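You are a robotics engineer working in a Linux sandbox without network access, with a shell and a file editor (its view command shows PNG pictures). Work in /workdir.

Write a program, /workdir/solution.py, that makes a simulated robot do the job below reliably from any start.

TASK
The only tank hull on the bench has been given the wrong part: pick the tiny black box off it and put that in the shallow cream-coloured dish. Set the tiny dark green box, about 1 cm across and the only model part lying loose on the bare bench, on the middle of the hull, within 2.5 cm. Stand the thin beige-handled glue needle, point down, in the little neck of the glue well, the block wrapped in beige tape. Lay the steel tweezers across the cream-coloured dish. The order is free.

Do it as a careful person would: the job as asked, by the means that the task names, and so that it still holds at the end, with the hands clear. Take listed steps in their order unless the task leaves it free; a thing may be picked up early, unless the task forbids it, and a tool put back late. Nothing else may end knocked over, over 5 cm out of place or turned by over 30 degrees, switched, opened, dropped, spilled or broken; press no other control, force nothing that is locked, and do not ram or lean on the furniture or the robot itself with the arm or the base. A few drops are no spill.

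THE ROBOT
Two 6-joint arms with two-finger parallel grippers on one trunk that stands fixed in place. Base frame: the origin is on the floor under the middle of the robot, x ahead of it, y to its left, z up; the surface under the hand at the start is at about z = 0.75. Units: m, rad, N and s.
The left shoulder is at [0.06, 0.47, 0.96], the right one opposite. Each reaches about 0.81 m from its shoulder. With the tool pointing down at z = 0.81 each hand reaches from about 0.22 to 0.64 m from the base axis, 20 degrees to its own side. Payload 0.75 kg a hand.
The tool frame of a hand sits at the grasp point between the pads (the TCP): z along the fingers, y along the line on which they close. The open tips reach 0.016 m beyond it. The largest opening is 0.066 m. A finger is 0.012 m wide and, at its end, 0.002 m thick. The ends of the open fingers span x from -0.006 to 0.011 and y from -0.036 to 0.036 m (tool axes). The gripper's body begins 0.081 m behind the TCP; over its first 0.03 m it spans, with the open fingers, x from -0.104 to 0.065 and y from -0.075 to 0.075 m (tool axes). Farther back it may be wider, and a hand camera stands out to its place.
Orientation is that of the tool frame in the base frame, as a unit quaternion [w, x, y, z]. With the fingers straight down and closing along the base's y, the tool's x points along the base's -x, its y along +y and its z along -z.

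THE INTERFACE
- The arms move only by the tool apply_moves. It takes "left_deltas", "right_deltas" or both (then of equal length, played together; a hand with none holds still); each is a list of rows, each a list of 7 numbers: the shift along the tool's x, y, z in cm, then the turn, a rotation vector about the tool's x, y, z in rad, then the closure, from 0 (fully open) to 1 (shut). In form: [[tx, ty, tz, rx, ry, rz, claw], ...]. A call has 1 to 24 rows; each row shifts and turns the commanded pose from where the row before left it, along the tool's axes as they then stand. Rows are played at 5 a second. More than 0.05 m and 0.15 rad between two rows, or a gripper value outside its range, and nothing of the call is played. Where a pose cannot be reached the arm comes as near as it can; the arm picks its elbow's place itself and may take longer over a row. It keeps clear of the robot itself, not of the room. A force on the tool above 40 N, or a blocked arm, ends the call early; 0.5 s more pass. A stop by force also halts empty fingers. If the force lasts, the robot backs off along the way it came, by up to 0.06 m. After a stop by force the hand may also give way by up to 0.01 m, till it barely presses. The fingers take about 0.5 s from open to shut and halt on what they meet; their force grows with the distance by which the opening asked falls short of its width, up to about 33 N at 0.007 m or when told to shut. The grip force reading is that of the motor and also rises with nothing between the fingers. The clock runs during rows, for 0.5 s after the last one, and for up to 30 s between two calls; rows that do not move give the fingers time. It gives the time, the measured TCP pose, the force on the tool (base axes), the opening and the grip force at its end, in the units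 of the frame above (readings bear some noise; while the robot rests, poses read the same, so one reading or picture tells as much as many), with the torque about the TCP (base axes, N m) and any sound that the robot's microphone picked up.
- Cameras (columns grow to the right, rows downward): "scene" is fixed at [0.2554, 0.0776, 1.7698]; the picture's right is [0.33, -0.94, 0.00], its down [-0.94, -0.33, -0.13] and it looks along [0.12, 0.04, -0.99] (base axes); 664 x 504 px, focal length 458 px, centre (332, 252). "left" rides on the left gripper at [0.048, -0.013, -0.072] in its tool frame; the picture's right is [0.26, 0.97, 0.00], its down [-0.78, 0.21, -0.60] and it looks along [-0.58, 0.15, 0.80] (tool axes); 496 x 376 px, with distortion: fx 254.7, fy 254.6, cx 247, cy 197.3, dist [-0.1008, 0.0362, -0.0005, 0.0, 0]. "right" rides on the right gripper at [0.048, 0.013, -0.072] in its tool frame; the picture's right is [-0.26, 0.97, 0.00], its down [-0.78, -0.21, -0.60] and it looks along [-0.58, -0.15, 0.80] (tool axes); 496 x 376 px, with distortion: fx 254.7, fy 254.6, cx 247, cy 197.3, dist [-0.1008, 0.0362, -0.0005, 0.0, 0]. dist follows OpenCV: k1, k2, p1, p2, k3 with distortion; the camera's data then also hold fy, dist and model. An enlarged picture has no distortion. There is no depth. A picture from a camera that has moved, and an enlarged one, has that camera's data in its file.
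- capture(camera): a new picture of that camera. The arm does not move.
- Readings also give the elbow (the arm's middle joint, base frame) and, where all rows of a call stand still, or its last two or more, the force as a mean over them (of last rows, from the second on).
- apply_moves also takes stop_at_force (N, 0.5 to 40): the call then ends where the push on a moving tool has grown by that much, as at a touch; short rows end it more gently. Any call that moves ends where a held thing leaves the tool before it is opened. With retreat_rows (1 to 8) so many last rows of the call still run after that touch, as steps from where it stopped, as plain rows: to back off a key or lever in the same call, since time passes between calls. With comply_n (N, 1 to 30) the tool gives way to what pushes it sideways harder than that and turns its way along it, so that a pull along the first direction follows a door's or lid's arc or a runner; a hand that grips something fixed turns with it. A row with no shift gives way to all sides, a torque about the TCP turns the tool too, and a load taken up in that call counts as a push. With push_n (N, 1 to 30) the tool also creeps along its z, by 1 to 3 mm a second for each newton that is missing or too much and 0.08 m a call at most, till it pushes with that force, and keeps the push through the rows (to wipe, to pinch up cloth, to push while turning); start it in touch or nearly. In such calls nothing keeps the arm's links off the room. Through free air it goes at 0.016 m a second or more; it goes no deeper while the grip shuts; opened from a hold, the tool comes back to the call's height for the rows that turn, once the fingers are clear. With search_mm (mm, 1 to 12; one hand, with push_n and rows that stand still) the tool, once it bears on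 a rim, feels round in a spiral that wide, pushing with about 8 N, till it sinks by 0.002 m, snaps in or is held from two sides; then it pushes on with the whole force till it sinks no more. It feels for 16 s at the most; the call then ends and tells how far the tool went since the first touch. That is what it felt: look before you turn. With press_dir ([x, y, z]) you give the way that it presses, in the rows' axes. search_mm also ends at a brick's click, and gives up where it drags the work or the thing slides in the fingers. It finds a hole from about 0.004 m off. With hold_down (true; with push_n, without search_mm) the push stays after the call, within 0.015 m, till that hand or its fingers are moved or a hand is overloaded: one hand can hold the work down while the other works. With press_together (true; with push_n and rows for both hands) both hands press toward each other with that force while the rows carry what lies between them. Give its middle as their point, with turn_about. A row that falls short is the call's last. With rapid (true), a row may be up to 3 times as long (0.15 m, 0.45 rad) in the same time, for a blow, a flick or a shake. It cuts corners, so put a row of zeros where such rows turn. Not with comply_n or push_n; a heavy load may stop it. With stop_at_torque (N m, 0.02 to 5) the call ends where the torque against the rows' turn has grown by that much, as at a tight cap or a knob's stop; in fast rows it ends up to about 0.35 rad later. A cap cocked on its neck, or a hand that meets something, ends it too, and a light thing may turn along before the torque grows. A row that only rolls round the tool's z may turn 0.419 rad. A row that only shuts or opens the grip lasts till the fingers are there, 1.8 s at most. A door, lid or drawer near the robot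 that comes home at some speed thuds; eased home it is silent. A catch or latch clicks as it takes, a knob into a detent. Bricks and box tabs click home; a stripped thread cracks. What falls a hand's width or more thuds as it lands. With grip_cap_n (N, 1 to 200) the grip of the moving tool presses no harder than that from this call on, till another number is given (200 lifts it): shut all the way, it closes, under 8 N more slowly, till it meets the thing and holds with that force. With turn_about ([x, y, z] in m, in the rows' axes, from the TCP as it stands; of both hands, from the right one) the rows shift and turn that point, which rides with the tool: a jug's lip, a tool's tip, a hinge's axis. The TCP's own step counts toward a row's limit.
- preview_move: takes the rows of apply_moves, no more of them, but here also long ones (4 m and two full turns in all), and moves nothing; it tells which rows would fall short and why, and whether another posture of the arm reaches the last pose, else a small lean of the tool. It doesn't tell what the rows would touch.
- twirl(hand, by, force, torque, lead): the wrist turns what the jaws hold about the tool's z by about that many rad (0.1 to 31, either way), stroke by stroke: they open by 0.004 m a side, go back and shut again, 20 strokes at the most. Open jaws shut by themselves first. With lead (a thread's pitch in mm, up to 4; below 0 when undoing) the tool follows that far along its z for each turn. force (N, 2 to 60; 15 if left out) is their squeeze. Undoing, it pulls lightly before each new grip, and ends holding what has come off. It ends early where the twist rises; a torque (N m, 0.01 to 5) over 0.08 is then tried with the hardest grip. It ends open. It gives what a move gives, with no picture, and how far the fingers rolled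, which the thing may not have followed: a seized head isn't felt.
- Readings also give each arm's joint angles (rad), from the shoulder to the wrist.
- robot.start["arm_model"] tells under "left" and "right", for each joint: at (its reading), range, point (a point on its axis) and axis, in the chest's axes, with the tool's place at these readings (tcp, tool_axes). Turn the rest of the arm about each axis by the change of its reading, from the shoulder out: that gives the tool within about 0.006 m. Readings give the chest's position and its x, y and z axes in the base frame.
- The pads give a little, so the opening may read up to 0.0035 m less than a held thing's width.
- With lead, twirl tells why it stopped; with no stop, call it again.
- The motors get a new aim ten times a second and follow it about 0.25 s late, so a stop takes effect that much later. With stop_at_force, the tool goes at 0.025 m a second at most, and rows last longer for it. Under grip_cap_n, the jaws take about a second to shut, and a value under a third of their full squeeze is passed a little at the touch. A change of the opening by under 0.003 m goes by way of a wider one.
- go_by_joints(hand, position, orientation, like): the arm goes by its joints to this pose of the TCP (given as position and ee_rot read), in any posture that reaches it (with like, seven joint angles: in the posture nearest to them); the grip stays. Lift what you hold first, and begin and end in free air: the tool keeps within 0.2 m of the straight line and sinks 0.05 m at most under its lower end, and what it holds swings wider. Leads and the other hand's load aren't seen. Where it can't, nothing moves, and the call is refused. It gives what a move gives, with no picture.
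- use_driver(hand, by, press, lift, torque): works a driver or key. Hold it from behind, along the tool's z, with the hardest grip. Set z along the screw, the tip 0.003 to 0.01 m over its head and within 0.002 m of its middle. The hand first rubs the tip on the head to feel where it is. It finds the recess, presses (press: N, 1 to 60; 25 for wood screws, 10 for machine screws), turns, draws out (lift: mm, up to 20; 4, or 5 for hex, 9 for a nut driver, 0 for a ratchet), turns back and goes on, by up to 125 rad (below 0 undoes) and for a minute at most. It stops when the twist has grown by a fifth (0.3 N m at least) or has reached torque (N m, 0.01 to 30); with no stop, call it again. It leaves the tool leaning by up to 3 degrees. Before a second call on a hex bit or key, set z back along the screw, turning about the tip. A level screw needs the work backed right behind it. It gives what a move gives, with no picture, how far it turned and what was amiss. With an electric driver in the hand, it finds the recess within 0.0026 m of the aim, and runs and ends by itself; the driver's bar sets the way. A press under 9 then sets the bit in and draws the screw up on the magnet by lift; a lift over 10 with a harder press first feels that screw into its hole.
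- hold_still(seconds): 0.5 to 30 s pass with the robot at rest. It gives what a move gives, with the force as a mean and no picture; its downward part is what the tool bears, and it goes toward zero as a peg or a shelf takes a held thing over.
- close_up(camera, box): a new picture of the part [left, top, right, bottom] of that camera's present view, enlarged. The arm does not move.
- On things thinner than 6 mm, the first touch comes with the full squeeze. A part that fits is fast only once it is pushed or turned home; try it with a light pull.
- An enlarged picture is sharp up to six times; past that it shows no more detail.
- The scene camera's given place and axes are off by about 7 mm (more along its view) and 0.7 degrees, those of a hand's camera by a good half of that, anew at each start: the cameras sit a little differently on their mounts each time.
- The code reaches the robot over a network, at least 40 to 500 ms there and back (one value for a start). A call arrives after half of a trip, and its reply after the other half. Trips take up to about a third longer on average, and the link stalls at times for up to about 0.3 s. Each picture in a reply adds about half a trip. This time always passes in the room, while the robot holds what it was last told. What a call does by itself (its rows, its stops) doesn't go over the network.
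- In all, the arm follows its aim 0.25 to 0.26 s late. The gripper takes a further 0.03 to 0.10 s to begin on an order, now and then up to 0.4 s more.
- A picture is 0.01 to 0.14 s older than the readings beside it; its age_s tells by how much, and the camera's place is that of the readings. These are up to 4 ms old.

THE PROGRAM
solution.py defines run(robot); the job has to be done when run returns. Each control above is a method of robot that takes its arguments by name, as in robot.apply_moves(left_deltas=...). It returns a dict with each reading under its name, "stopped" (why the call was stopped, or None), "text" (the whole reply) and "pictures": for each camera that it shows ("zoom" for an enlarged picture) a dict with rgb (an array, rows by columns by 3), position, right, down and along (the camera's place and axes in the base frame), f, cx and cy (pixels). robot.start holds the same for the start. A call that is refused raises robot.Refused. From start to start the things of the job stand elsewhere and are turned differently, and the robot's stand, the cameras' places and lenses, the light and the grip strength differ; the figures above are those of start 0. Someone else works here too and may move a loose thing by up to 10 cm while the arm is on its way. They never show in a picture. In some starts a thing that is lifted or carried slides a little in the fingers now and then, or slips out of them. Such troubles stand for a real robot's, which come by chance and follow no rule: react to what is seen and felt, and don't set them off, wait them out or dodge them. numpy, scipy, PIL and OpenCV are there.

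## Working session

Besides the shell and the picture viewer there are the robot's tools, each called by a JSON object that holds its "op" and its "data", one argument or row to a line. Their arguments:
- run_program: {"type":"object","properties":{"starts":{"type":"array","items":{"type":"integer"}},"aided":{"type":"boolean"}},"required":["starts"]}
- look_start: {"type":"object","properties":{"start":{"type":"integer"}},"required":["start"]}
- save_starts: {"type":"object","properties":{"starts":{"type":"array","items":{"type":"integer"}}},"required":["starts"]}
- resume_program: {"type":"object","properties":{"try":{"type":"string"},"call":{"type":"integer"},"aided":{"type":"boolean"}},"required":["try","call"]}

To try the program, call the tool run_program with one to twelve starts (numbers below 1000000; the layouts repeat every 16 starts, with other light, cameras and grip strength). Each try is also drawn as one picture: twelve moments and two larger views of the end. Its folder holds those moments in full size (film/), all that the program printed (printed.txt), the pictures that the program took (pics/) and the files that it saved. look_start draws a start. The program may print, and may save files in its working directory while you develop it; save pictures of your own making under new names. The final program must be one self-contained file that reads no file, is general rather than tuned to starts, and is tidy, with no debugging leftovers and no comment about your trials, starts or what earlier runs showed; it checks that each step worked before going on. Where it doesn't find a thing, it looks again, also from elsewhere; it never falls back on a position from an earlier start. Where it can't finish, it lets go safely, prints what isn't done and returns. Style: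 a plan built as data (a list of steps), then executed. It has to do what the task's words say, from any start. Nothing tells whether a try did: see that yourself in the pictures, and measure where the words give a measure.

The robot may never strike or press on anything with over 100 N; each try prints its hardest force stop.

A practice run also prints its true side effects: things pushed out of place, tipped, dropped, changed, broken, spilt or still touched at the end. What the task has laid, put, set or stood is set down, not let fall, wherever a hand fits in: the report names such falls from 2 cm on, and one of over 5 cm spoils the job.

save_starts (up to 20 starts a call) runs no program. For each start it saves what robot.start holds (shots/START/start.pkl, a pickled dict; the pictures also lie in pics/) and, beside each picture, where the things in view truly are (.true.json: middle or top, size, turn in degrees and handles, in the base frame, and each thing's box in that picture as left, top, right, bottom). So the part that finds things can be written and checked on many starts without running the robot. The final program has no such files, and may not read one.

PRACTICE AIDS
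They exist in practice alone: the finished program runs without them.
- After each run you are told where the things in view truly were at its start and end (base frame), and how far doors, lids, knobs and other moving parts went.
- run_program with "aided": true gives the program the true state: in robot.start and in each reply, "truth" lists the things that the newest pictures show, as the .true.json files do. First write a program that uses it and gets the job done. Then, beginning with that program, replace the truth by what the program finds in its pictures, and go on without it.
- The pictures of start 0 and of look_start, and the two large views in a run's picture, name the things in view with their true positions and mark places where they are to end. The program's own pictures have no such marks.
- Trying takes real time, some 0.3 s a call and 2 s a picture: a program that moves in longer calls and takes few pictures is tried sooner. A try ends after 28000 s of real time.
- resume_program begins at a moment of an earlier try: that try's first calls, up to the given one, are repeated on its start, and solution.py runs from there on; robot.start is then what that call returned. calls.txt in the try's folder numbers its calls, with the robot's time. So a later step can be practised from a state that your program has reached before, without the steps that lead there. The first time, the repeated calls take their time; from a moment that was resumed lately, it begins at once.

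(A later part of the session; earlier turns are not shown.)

```bash
cd /workdir; ls; ls runs | tail -20; cat runs/032_start56/full.txt | head -150; wc -l src/*.py
```

```text
__pycache__
dev
pics
runs
shots
solution.py
src
start0
v
029_start37
029_start40
029_start46
029_start47
029_start51
030_start40
031_start26
031_start40
031_start49
031_start52
031_start56
031_start57
032_start48
032_start50
032_start54
032_start55
032_start56
032_start59
032_start61
032_start72
cal 634 [ 0.3 -0.4  0.5 -0.8 -1.1  0.5]
cal 229 [ 0.2  0.5 -0.6  0.  -0.1  0.1]
-- call 46
  see hull ([0.426, 0.1691, 0.763], 0, 1.0, '')
  see dish ([0.6323, 0.2571, 0.763], 0, 0.94, '')
  see well ([0.3255, 0.0047, 0.789], 90, 0.88, '')
  see black box ([0.4302, 0.1693, 0.763], -90, 0.1, False)
  see green box ([0.2867, 0.2336, 0.75], -169, 1.0, False)
  see tweezers ([0.6472, 0.1145, 0.753], 236, 0.99, False)
  see needle ([0.3201, 0.1136, 0.752], 90, 0.96, False)
== black box 1 74.3
  axes [-90.   0.   0.] [17, 0, 13] 0.06
  see black box ([0.4308, 0.1695, 0.763], -90, 0.1, False)
  axes [-90.   0.   0.] [17, 0, 12] 0.1
  touch [1.3, 1.2, 1.2, 1.2] 1.2 [1.7 0.7] [1.5, -1.7, 12.5]
  skim [0.3] [-3.6, 1.9, 7.7]
  gap 0.0113 2.4 [-1.4  1.5  1.4] [ 1.6 -0.5 -0.1]
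  skim [0.2] [8.0, -5.9, 8.8]
  gap 0.0075 1.9 [0.1 1.  1.3] [ 0.3 -0.   0.1]
  skim [0.3] [-0.7, -0.4, 6.7]
  lean -0.1 8.4
  gap 0.0046 12.2 [0.5 0.9 1.3] [-0.2 -0.1  0.1]
  gap 0.0046 12.6
  axes [-15.  16.   0.] [12, 0, 43] 0.28
  see dish ([0.6345, 0.2584, 0.763], 0, 0.98, '')
  axes [-15.  16.   0.] [12, 0, 43] 0.28
  touch [1.0, 0.9] 0.9 [1.4 0.3] [0.6, -1.3, 7.8]
  see black box ([0.6339, 0.2828, 0.7515], -15, 0.01, True)
-- call 89
  see hull ([0.4231, 0.17, 0.763], 0, 1.0, '')
  see dish ([0.6328, 0.2588, 0.763], 0, 0.94, '')
  see well ([0.3255, 0.0048, 0.789], 90, 0.88, '')
  see black box None
  see green box ([0.2866, 0.2338, 0.75], -162, 1.0, False)
  see tweezers ([0.6473, 0.1144, 0.753], 236, 0.99, False)
  see needle ([0.3202, 0.1136, 0.752], 90, 0.96, False)
== green box 1 171.8
  axes [18.  0.  0.] [17, 0, 62] 0.06
  see green box ([0.2864, 0.2336, 0.75], -168, 1.0, False)
  axes [12.  0.  0.] [17, 0, 62] 0.05
  touch [0.5, 0.5, 0.5] 0.5 [-0.1 -0.2] [0.3, 0.7, 14.8]
  skim [0.4] [1.4, -3.4, 6.2]
  gap 0.0109 1.1 [-0.4  0.8  0.9] [-0.3  0.7 -0.4]
  skim [-0.0] [-5.4, 3.9, 6.0]
  gap 0.0077 0.4 [-0.7  1.6  0.5] [ 0.2 -0.2 -0.1]
  skim [-0.1] [0.7, -1.8, 8.4]
  lean 0.0 11.2
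  gap 0.0044 13.6 [-0.6  1.2  0.4] [ 0.1 -0.2 -0.1]
  gap 0.0044 13.4
  axes [-90.   0.   0.] [12, 0, 19] 0.04
  see hull ([0.4247, 0.1703, 0.763], 1, 0.87, '')
  axes [-89.   0.   0.] [12, 0, 16] 0.04
  touch [1.2, 1.1] 1.1 [ 0.4 -0.4] [0.7, 0.7, 10.6]
  see green box ([0.4246, 0.1682, 0.763], -90, 0.11, True)
-- call 132
  see hull ([0.4238, 0.1699, 0.763], 0, 1.0, '')
  see dish ([0.6328, 0.2588, 0.763], 0, 0.94, '')
  see well ([0.3255, 0.0047, 0.789], 90, 0.88, '')
  see black box None
  see green box ([0.4244, 0.1677, 0.763], -86, 0.15, True)
  see tweezers ([0.6473, 0.1144, 0.753], 236, 0.99, False)
  see needle ([0.3201, 0.1136, 0.752], 90, 0.96, False)
== tweezers 1 245.5
  axes [416.   0. -30.] [24, 0, 20] 4.4
  see tweezers ([0.6495, 0.1167, 0.753], 236, 0.98, False)
  axes [356.  30. -10.] [66, 0, 17] 2.42
  touch [1.8, 1.7, 1.7, 1.7] 1.7 [ 1.7 -1.4] [-27.3, 18.3, 8.1]
  skim [-0.1] [-8.8, 4.8, 5.4]
  gap 0.0365 0.5 [-0.1  0.7 10.2] [-0.1  0.7 -1.6]
  skim [0.9, 0.6] [6.5, -5.2, 3.2]
  gap 0.0241 0.0 [-0.5  1.5  8.3] [ 0.5  0.6 -0.2]
  skim [1.5, 1.3, 1.2, 1.1, 1.1, 1.1, 1.3] [-4.8, 2.9, 6.2]
  gap 0.0143 0.7 [0.8 1.7 8. ] [-0.2 -0.4 -0.8]
  skim [1.4, 1.3, 1.2, 1.1, 1.1, 1.1] [-13.2, 7.9, 8.0]
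  gap 0.0075 0.0 [1.  1.1 6.8] [-0.2 -0.2 -1.8]
  skim [-0.2] [-2.4, 1.0, 7.0]
  lean 0.0 8.2
  gap 0.0007 24.1 [0.8 0.9 5. ] [ 0.5  0.4 -0.3]
Trouble: the fingers do not hold the tweezers
-- call 177
  see hull ([0.4237, 0.1698, 0.763], 0, 1.0, '')
  see dish ([0.6328, 0.2588, 0.763], 0, 0.94, '')
  see well ([0.3255, 0.0047, 0.789], 90, 0.88, '')
  see black box None
  see green box ([0.4244, 0.1676, 0.763], -87, 0.16, True)
  see tweezers None
  see needle ([0.3202, 0.1136, 0.752], 90, 0.96, False)
== tweezers 2 326.5
  see tweezers None
  see tweezers None
  see tweezers None
  see tweezers None
  see tweezers None
  see tweezers None
  see tweezers None
  see tweezers None
  see tweezers None
  see tweezers None
  see tweezers None
Trouble: no picture shows the tweezers
-- call 223
  see hull ([0.4237, 0.1699, 0.763], 0, 1.0, '')
  see dish ([0.6328, 0.2588, 0.763], 0, 0.94, '')
  see well ([0.3255, 0.0047, 0.789], 90, 0.88, '')
  see black box None
  see green box ([0.4244, 0.1678, 0.763], -83, 0.14, True)
  see tweezers None
  see needle ([0.3202, 0.1136, 0.752], 90, 0.96, False)
== tweezers 3 386.3
  see tweezers None
  see tweezers None
  see tweezers None
  see tweezers None
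  see tweezers None
  see tweezers None
  see tweezers None
  see tweezers None
  see tweezers None
  see tweezers None
  see tweezers None
Trouble: no picture shows the tweezers
-- call 267
  see hull ([0.4237, 0.1697, 0.763], 0, 1.0, '')
  see dish ([0.6328, 0.2588, 0.763], 0, 0.94, '')
  see well ([0.3255, 0.0047, 0.789], 90, 0.88, '')
  see black box None
  see green box ([0.4244, 0.1677, 0.763], -88, 0.15, True)
  see tweezers None
  see needle ([0.3201, 0.1136, 0.752], 90, 0.96, False)
== tweezers 4 444.3
  see tweezers None
  see tweezers None
  see tweezers None
  see tweezers None
  see tweezers None
  see tweezers None
  see tweezers None
  see tweezers None
  see tweezers None
  see tweezers None
  see tweezers None
Trouble: no picture shows the tweezers
-- call 311
  see hull ([0.4238, 0.1698, 0.763], 0, 1.0, '')
  see dish ([0.6328, 0.2588, 0.763], 0, 0.94, '')
  see well ([0.3255, 0.0047, 0.789], 90, 0.88, '')
  see black box None
  see green box ([0.4244, 0.1677, 0.763], -90, 0.15, True)
  see tweezers None
  see needle ([0.3202, 0.1136, 0.752], 90, 0.96, False)
   63 src/00_head.py
  271 src/10_arm.py
   96 src/15_room.py
  105 src/20_camera.py
   73 src/30_sheet.py
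   66 src/35_find.py
  183 src/36_things.py
  105 src/40_calib.py
  176 src/50_job.py
   88 src/55_locate.py
  387 src/60_steps.py
   66 src/70_run.py
 1679 total
```

```bash
cd /workdir; cat src/00_head.py src/10_arm.py src/15_room.py
```

```text
"""Model bench job: swap the box on the tank hull, stow the tweezers and the glue needle.

The scene camera maps the bench. The left hand's camera is registered against that map to find
how the arm's readings differ from its true pose. Each step of PLAN then looks, acts and checks.
Units are metres and radians, in the base frame.
"""
import collections
import contextlib
import copy
import itertools
from types import SimpleNamespace as Thing

import cv2
import numpy as np
from scipy.optimize import least_squares
from scipy.spatial.transform import Rotation

DEBUG = False
BENCH = 0.75
UP = np.array([0.0, 0.0, 1.0])


class Trouble(Exception):
    """A step did not go as planned and has to be looked at again."""


# ---------------------------------------------------------------- geometry

def turn(vector):
    return Rotation.from_rotvec(vector).as_matrix()


def turn_vector(matrix):
    return Rotation.from_matrix(matrix).as_rotvec()


def unit(v):
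    v = np.asarray(v, float)
    return v / np.linalg.norm(v, axis=-1, keepdims=True)


def heading(angle):
    return np.array([np.cos(angle), np.sin(angle), 0.0])


def bearing(v):
    return np.arctan2(v[1], v[0])


def at_height(point, z):
    return np.array([point[0], point[1], z])


def apart(a, b):
    """Distance of two points as seen from above."""
    return float(np.hypot(a[0] - b[0], a[1] - b[1]))


def tool_axes(facing, pitch=0.0, roll=0.0):
    """Fingers down, the camera looking toward `facing`; pitch swings the fingertips that way."""
    return turn(UP * facing) @ turn([roll, 0, 0]) @ turn([0, -pitch, 0]) @ np.diag([-1.0, 1.0, -1.0])


# ---------------------------------------------------------------- the arm

JOINTS = [0, 1, 3, 4, 5, 6]
TIP = np.array([0.004, 0.0, 0.016])
FULL_GAP = 0.066
STRAIGHT = 0.15
NEGLIGIBLE = np.array([0.0008, 0.001, 0.001, 0.002, 0.002, 0.005])


class Chain:
    """Kinematics of one arm, as its motors read it."""

    def __init__(self, start, side):
        model, chest = start["arm_model"][side], np.array(start["chest position"])
        self.zero = np.array(model["at"])[JOINTS]
        self.limits = np.array(model["range"])[JOINTS]
        self.points = np.array(model["point"])[JOINTS] + chest
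        self.axes = unit(np.array(model["axis"])[JOINTS])
        self.cross = np.array([np.cross(np.eye(3), a) for a in self.axes])
        self.tcp = np.array(model["tcp"]) + chest
        self.span = np.linalg.norm(np.diff(self.points[[1, 2, 4]], axis=0), axis=1).sum()
        self.tool = Rotation.from_matrix(np.array(model["tool_axes"]).T).as_matrix()

    def links(self, q):
        """TCP, tool axes, and a point and the direction of each joint's axis."""
        R, t, points, axes = np.eye(3), np.zeros(3), [], []
        for axis, K, point, angle in zip(self.axes, self.cross, self.points, q - self.zero):
            axes.append(R @ axis)
            points.append(R @ point + t)
            step = np.eye(3) + np.sin(angle) * K + (1 - np.cos(angle)) * K @ K
            t = t + R @ (point - step @ point)
            R = R @ step
        return R @ self.tcp + t, R @ self.tool, np.array(points), np.array(axes)

    def pose(self, q):
        return self.links(q)[:2]

    def solve(self, p, R, q, pose=None):
        """Joint angles near q that give this pose, or None."""
        q = np.array(q, float)
        for _ in range(40):
            here, axes_now, points, axes = self.links(q)
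            if pose:
                here, axes_now = pose(q)
            miss = np.r_[p - here, turn_vector(R @ axes_now.T)]
            if abs(miss).max() < 2e-5:
                return q
            J = np.vstack([np.cross(axes, here - points).T, axes.T])
            step = np.linalg.solve(J.T @ J + 1e-6 * np.eye(6), J.T @ miss)
            q += step * min(1.0, 0.4 / abs(step).max())
        return None


class Arm:
    """Moves the fingertips of one arm to true poses, in spite of joint friction and reading errors."""

    def __init__(self, robot, side):
        self.robot, self.side = robot, side
        self.chain = Chain(robot.start, side)
        self.errors = np.zeros(12)  # six joint offsets, then the shift and turn of the camera on its mount
        self.gap = FULL_GAP
        # A joint moves only when its command leads it by more than `slack` either side of `bias`.
        self.bias = np.array([0.0, -0.011, 0.006, 0.0, -0.005, 0.0])
        self.slack = np.array([0.003, 0.017, 0.007, 0.003, 0.004, 0.003])
        self.doubt = np.array([np.diag([0.01, 0.4 * slack]) ** 2 for slack in self.slack])
        self.read(robot.start)
        self.command = self.q.copy()
        camera, (p, R) = Camera(robot.start["pictures"][side]), self.read_pose
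        self.mount = R.T @ (camera.p - p), R.T @ camera.R

    def read(self, reply):
        self.reply = reply
        w, x, y, z = reply[self.side + "_ee_rot"]
        self.read_pose = np.array(reply[self.side + "_position"]), Rotation.from_quat([x, y, z, w]).as_matrix()
        coarse = np.array(reply[self.side + "_joint angles"])[JOINTS]
        fine = self.chain.solve(*self.read_pose, coarse)
        self.q = coarse if fine is None or abs(fine - coarse).max() > 0.02 else fine
        self.opening, self.squeeze = reply[self.side + "_finger_gap"], reply[self.side + "_grasp_force"]

    def true_pose(self, q=None):
        """Where the middle of the fingertips truly is, and the tool's axes."""
        p, R = self.chain.pose((self.q if q is None else q) + self.errors[:6])
        return p + R @ TIP, R

    def true_camera(self, camera, errors=None):
        errors = self.errors if errors is None else errors
        p, R = self.chain.pose(camera.q + errors[:6])
        return camera.placed(p + R @ (self.mount[0] + errors[6:9]), R @ turn(errors[9:]) @ self.mount[1])

    def look(self, box=None):
        """A picture by the hand's camera, or a close-up of a part, with the fingers masked out."""
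        if box is None:
            camera = Camera(self.robot.capture(camera=self.side)["pictures"][self.side])
        else:
            camera = Camera(self.robot.close_up(camera=self.side, box=box)["pictures"]["zoom"])
        R = camera.R @ self.mount[1].T
        q = self.chain.solve(camera.p - R @ self.mount[0], R, self.q)
        if box is None and q is not None and abs(q - self.q).max() < 0.02:
            self.q = q
        camera.q = self.q
        camera = self.true_camera(camera)
        p, R = self.true_pose()
        hidden = np.zeros(camera.rgb.shape[:2], np.uint8)
        for finger in finger_corners(self.opening, spare=0.001):
            outline = camera.project(p + between(finger[:-4]) @ R.T)
            cv2.fillConvexPoly(hidden, cv2.convexHull(np.clip(outline, -3000, 3000).astype(np.int32)), 1)
        camera.usable = ~grow(hidden, 2)
        return camera

    def examine(self, point, radius):
        """A picture, and a close-up of what lies within that radius of a point."""
        whole = self.look()
        frame = np.array(whole.rgb.shape[1::-1])
        reach = 1.15 * radius * whole.focal[0] / ((point - whole.p) @ whole.R[:, 2])
        half = frame / 2 * np.clip(2 * reach / frame[1], 1 / 6, 0.7)
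        middle = np.clip(whole.project(point), half, frame - half)
        return [whole, expose_like(self.look([int(v) for v in (*(middle - half), *(middle + half))]), whole)]

    def joints_for(self, p, R, near=None, margin=0.05):
        q = self.chain.solve(p, R, self.q if near is None else near, self.true_pose)
        if q is None or (q < self.chain.limits[:, 0] + margin).any() or (q > self.chain.limits[:, 1] - margin).any():
            return None
        return q

    def rows(self, start, goal):
        """Rows that lead from one joint command to another, each with the command it ends on."""
        (p0, R0), (p1, R1) = self.chain.pose(start), self.chain.pose(goal)
        shift, swing = R0.T @ (p1 - p0), turn_vector(R0.T @ R1)
        if np.linalg.norm(shift) > 0.048 or np.linalg.norm(swing) > 0.145:
            return self.rows(start, (start + goal) / 2) + self.rows((start + goal) / 2, goal)
        return [([*map(float, 100 * shift), *map(float, swing), float(np.clip(1 - self.gap / FULL_GAP, 0, 1))], goal)]

    def by_rows(self, commands, **options):
        steps = [step for pair in zip([self.command, *commands], commands) for step in self.rows(*pair)]
        for first in range(0, len(steps), 24):
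            rows, reached = zip(*steps[first:first + 24])
            self.read(self.robot.apply_moves(**{self.side + "_deltas": list(rows)}, **options))
            self.command = reached[-1]
            self.check_played()

    def by_joints(self, command):
        p, R = self.chain.pose(command)
        self.read(self.robot.go_by_joints(hand=self.side, position=p.tolist(), like=np.insert(command, 2, 0.0).tolist(),
                                          orientation=np.roll(Rotation.from_matrix(R).as_quat(), 1).tolist()))
        self.command = command

    def check_played(self):
        """After a call that ended early, give the arm a known command again."""
        reason = self.reply["stopped"] or ("out of reach" in self.reply["text"] and "out of reach")
        if reason:
            DEBUG and print('  STOP', [l for l in self.reply['text'].split('\n') if not l.startswith(('right_', 'chest'))])
            self.command = self.q
            with contextlib.suppress(self.robot.Refused):
                self.by_joints(self.q + self.bias)
            self.doubt[:, 0, 0] += 0.005 ** 2
            raise Trouble(f"the {self.side} arm was stopped: {reason}")

    def play(self, commands):
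        """Send joint commands. Rows cannot take the wrist through straight, so that stretch goes by the joints."""
        bends = np.array([command[4] for command in [self.command, *commands]])
        straight = np.minimum(bends[:-1] * np.sign(bends[1:]), abs(bends[1:])) < STRAIGHT
        for is_straight, stretch in itertools.groupby(zip(straight, commands), key=lambda pair: pair[0]):
            stretch = [command for _, command in stretch]
            if is_straight:
                self.by_joints(stretch[-1])
                self.check_played()
            else:
                self.by_rows(stretch)

    def follow(self, path):
        """Take the joints through these angles, leading each by its friction."""
        start, commands = self.q, []
        last, lead, sense = start, self.command - start, np.zeros(6)
        for q in path:
            moving = abs(q - last) > NEGLIGIBLE
            sense = np.where(moving, np.sign(q - last), sense)
            new_lead = np.where(moving, self.bias + sense * self.slack, lead)
            if not commands and abs(new_lead - lead).max() > 0.006:
                commands.append(start + lead + 0.85 * (new_lead - lead))
            last, lead = np.where(moving, q, last), new_lead
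            commands.append(last + lead)
        self.play(commands)
        return start, last, sense

    def learn(self, start, aim, sense):
        """One Kalman step for each joint's bias and slack, from how far it stopped short."""
        self.doubt[:, 0, 0] += (0.03 * min(abs(aim - start).max(), 0.6)) ** 2 + 0.001 ** 2
        effect = np.c_[abs(sense), sense]
        spread = np.einsum("jab,jb->ja", self.doubt, effect)
        gain = spread / ((spread * effect).sum(1, keepdims=True) + 0.002 ** 2)
        stuck = abs(self.q - start) < 0.0005
        short = np.clip(aim - self.q + 0.002 * sense * stuck, -0.03, 0.03)
        self.bias += gain[:, 0] * short
        self.slack = np.clip(self.slack + gain[:, 1] * short, 0.001, 0.035)
        self.doubt -= gain[:, :, None] * spread[:, None, :]

    def line(self, p, R, stride, near=None, partly=False):
        """Joint angles along the straight line to this pose; None, or the first part, if that fails."""
        q = self.q if near is None else near
        p0, R0 = self.true_pose(q)
        swing = turn_vector(R @ R0.T)
        count = int(max(1, np.ceil(np.linalg.norm(p - p0) / stride), np.ceil(np.linalg.norm(swing) / 0.1)))
        path = []
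        for share in np.arange(1, count + 1) / count:
            following = self.joints_for(p0 + share * (p - p0), turn(share * swing) @ R0, q, margin=0.02)
            if following is None or abs(following - q).max() > 0.6:
                return path if partly else None
            path.append(following)
            q = following
        return path

    def move(self, p, R, within=None, stride=0.02, touching=False):
        """Go straight to a true pose; with `within`, correct until that near. Returns what is left to go."""
        for _ in range(6):
            path = self.line(p, R, stride)
            if path is None:
                raise Trouble(f"the {self.side} arm cannot reach {np.round(p, 3)}")
            outcome = self.follow(path + path[-1:] * 2)
            if not touching:
                self.learn(*outcome)
            left = p - self.true_pose()[0]
            DEBUG > 1 and print('   move', np.round(p, 4), np.round(left * 1e3, 1), 'touch' * touching)
            if within is None or np.linalg.norm(left * (1, 1, 0.5)) < within:
                break
        return left

    def posture(self, p, R, margin=0.08):
        """Joint angles for a true pose, with the elbow up and the wrist not flipped, or None."""
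        chain = self.chain
        wrist = p - 0.216 * R[:, 2] - chain.points[1]
        if np.linalg.norm(wrist) > chain.span + 0.01:
            return None
        seed = np.array([bearing(wrist) * chain.axes[0, 2], 0.3, 1.8, 0.0, 1.0, 0.0])
        axes = chain.links(seed)[3]
        forearm = unit(np.cross(axes[2], axes[3]))
        seed[4] = np.copysign(1.0, forearm @ R[:, 2] * (forearm @ chain.pose(seed)[1][:, 2]))
        now = chain.pose(seed)[1]
        seed[5] = bearing(now.T @ R[:, 0]) * np.sign(chain.links(seed)[3][5] @ now[:, 2])
        q = self.joints_for(p, R, seed, margin)
        return q if q is not None and abs(q[4]) > 2 * STRAIGHT else None

    def sweep(self, goal, start=None):
        """Joint angles evenly from here to the goal, in strides that fit a row."""
        start = self.q if start is None else start
        poses = [self.chain.pose(q) for q in np.linspace(start, goal, 7)]
        pace = max(max(np.linalg.norm(b[0] - a[0]) / 0.035, np.linalg.norm(turn_vector(b[1] @ a[1].T)) / 0.11)
                   for a, b in zip(poses, poses[1:]))
        count = int(np.ceil(max(6 * pace, abs(goal - start).max() / 0.15, 1)))
        return list(np.linspace(start, goal, count + 1)[1:])

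    def grip(self, gap, **options):
        """Ask for this opening and wait until the fingers are there or have halted."""
        self.gap = gap
        for _ in range(4):
            before = self.opening
            self.by_rows([self.command] * 3, **options)
            if abs(self.opening - gap) < 0.001 or abs(self.opening - before) < 0.0003:
                break

    def height(self):
        return self.true_pose()[0][2]

    def push(self, shift):
        """Move the command on by this shift, whether or not the hand has followed it so far."""
        p, R = self.true_pose()
        q = self.joints_for(p + shift, R, margin=0.0)
        if q is None:
            raise Trouble(f"the {self.side} arm is at the end of its reach")
        self.by_rows([self.command + q - self.q] * 2)


# ---------------------------------------------------------------- the hand's shape, and room to move it

# Cross-sections of a finger in tool axes: z, thickness, and the span in x of its inner and its outer face.
FINGER = [(0.016, 0.002, (-0.001, 0.009), (-0.001, 0.009)), (0.006, 0.006, (-0.005, 0.011), (-0.003, 0.009)),
          (-0.035, 0.022, (-0.020, 0.020), (-0.012, 0.014)), (-0.055, 0.032, (-0.028, 0.025), (-0.016, 0.018)),
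          (-0.078, 0.040, (-0.029, 0.031), (-0.029, 0.031))]
# Opposite corners of the rail, camera, motor, bracket and wrist, in tool axes.
BODY = [((-0.022, -0.078, -0.108), (0.033, 0.078, -0.078)), ((0.030, -0.036, -0.105), (0.066, 0.012, -0.068)),
        ((-0.045, -0.035, -0.140), (0.030, 0.035, -0.088)), ((-0.115, -0.028, -0.150), (-0.045, 0.028, -0.098)),
        ((-0.040, -0.040, -0.250), (0.040, 0.040, -0.140))]


def finger_corners(gap, spare=0.0):
    """The corners of each finger's cross-sections, measured from the middle of the fingertips."""
    return [np.array([(x + grown, side * (gap / 2 + y), z + spare) for z, thickness, inner, outer in FINGER
                      for y, span in ((-spare, inner), (thickness + spare, outer))
                      for x, grown in zip(span, (-spare, spare))]) - TIP for side in (-1, 1)]


def between(corners):
    """Points along the edges that join successive cross-sections."""
    return np.linspace(corners[:-4], corners[4:], 5).reshape(-1, 3)


def finger_points(gap):
    corners = [between(finger).reshape(-1, 4, 3) for finger in finger_corners(gap)]
    return np.concatenate([np.linspace(c[:, :2], c[:, 2:], 4).reshape(-1, 3) for c in corners])


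def box_points(low, high):
    steps = [np.linspace(a, b, int((b - a) / 0.02) + 2) for a, b in zip(low, high)]
    points = np.array(list(itertools.product(*steps)))
    return points[(np.isclose(points, low) | np.isclose(points, high)).any(1)] - TIP


BODY_POINTS = np.concatenate([box_points(*box) for box in BODY])


def block(centre, radius, top, angle=0.0, half=(0.0, 0.0)):
    """An upright obstacle: all within `radius` of a rectangle with these half sides, up to the height `top`."""
    return Thing(centre=np.array(centre[:2]), radius=radius, top=top, axes=turn(angle * UP)[:2, :2], half=half)


def clearances(points, blocks):
    """The least distance from these points to each block; below zero inside it."""
    def outside(a, b):
        return np.where((a > 0) & (b > 0), np.hypot(a, b), np.maximum(a, b))

    sides = [outside(*(abs((points[:, :2] - b.centre) @ b.axes) - b.half).T) - b.radius for b in blocks]
    return np.array([outside(side, points[:, 2] - b.top).min() for side, b in zip(sides, blocks)])


def clearance(points, blocks):
    return clearances(points, blocks).min(initial=1.0)


LOW_THINGS, TALL_THINGS = block((0, 0), 9.0, BENCH + 0.018), block((0, 0), 9.0, BENCH + 0.14)
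NO_LOAD = np.zeros((0, 3))


def outline(arm, load):
    """Points all over the hand and its load, measured from the middle of the fingertips."""
    return np.concatenate([BODY_POINTS, finger_points(max(arm.gap, arm.opening)), load])


def travel(arm, p, R, blocks, load=NO_LOAD, margin=0.015):
    """Take the hand and its load to a pose by the lowest of a few routes that is clear."""
    shape = outline(arm, load)

    def room(q):
        here, axes = arm.true_pose(q)
        return clearances(here + shape @ axes.T, blocks + [LOW_THINGS])

    goal = arm.posture(p, R)
    if goal is None:
        raise Trouble(f"the {arm.side} arm cannot reach {np.round(p, 3)}")
    at_ends = np.minimum(room(arm.q), room(goal))
    wanted = np.minimum(margin, at_ends - 0.2 * abs(at_ends) - 0.001)
    ends = [(arm.true_pose(), arm.q), ((p, R), goal)]
    best, most = None, -1.0
    for level in [0.0, 0.785, 0.80, 0.82, 0.84, 0.86, 0.88, 0.90, 0.93, 0.96, 1.0, 1.05]:
        ramps = [[q] + (arm.line(at_height(at, level), axes, 0.02, q, partly=True) if level > at[2] else [])
                 for (at, axes), q in ends]
        across = arm.sweep(ramps[1][-1], ramps[0][-1])
        path = ramps[0][1:] + across + ramps[1][-2::-1]
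        spare = min((room(q) - wanted).min() for q in path)
        if spare > most:
            best, most = path, spare
        if spare >= 0:
            break
    if most < -0.6 * margin:
        raise Trouble(f"there is no clear way to {np.round(p, 3)}")
    DEBUG > 1 and print('   travel', level, round(most, 4), len(best))
    arm.learn(*arm.follow(best + [goal]))
```

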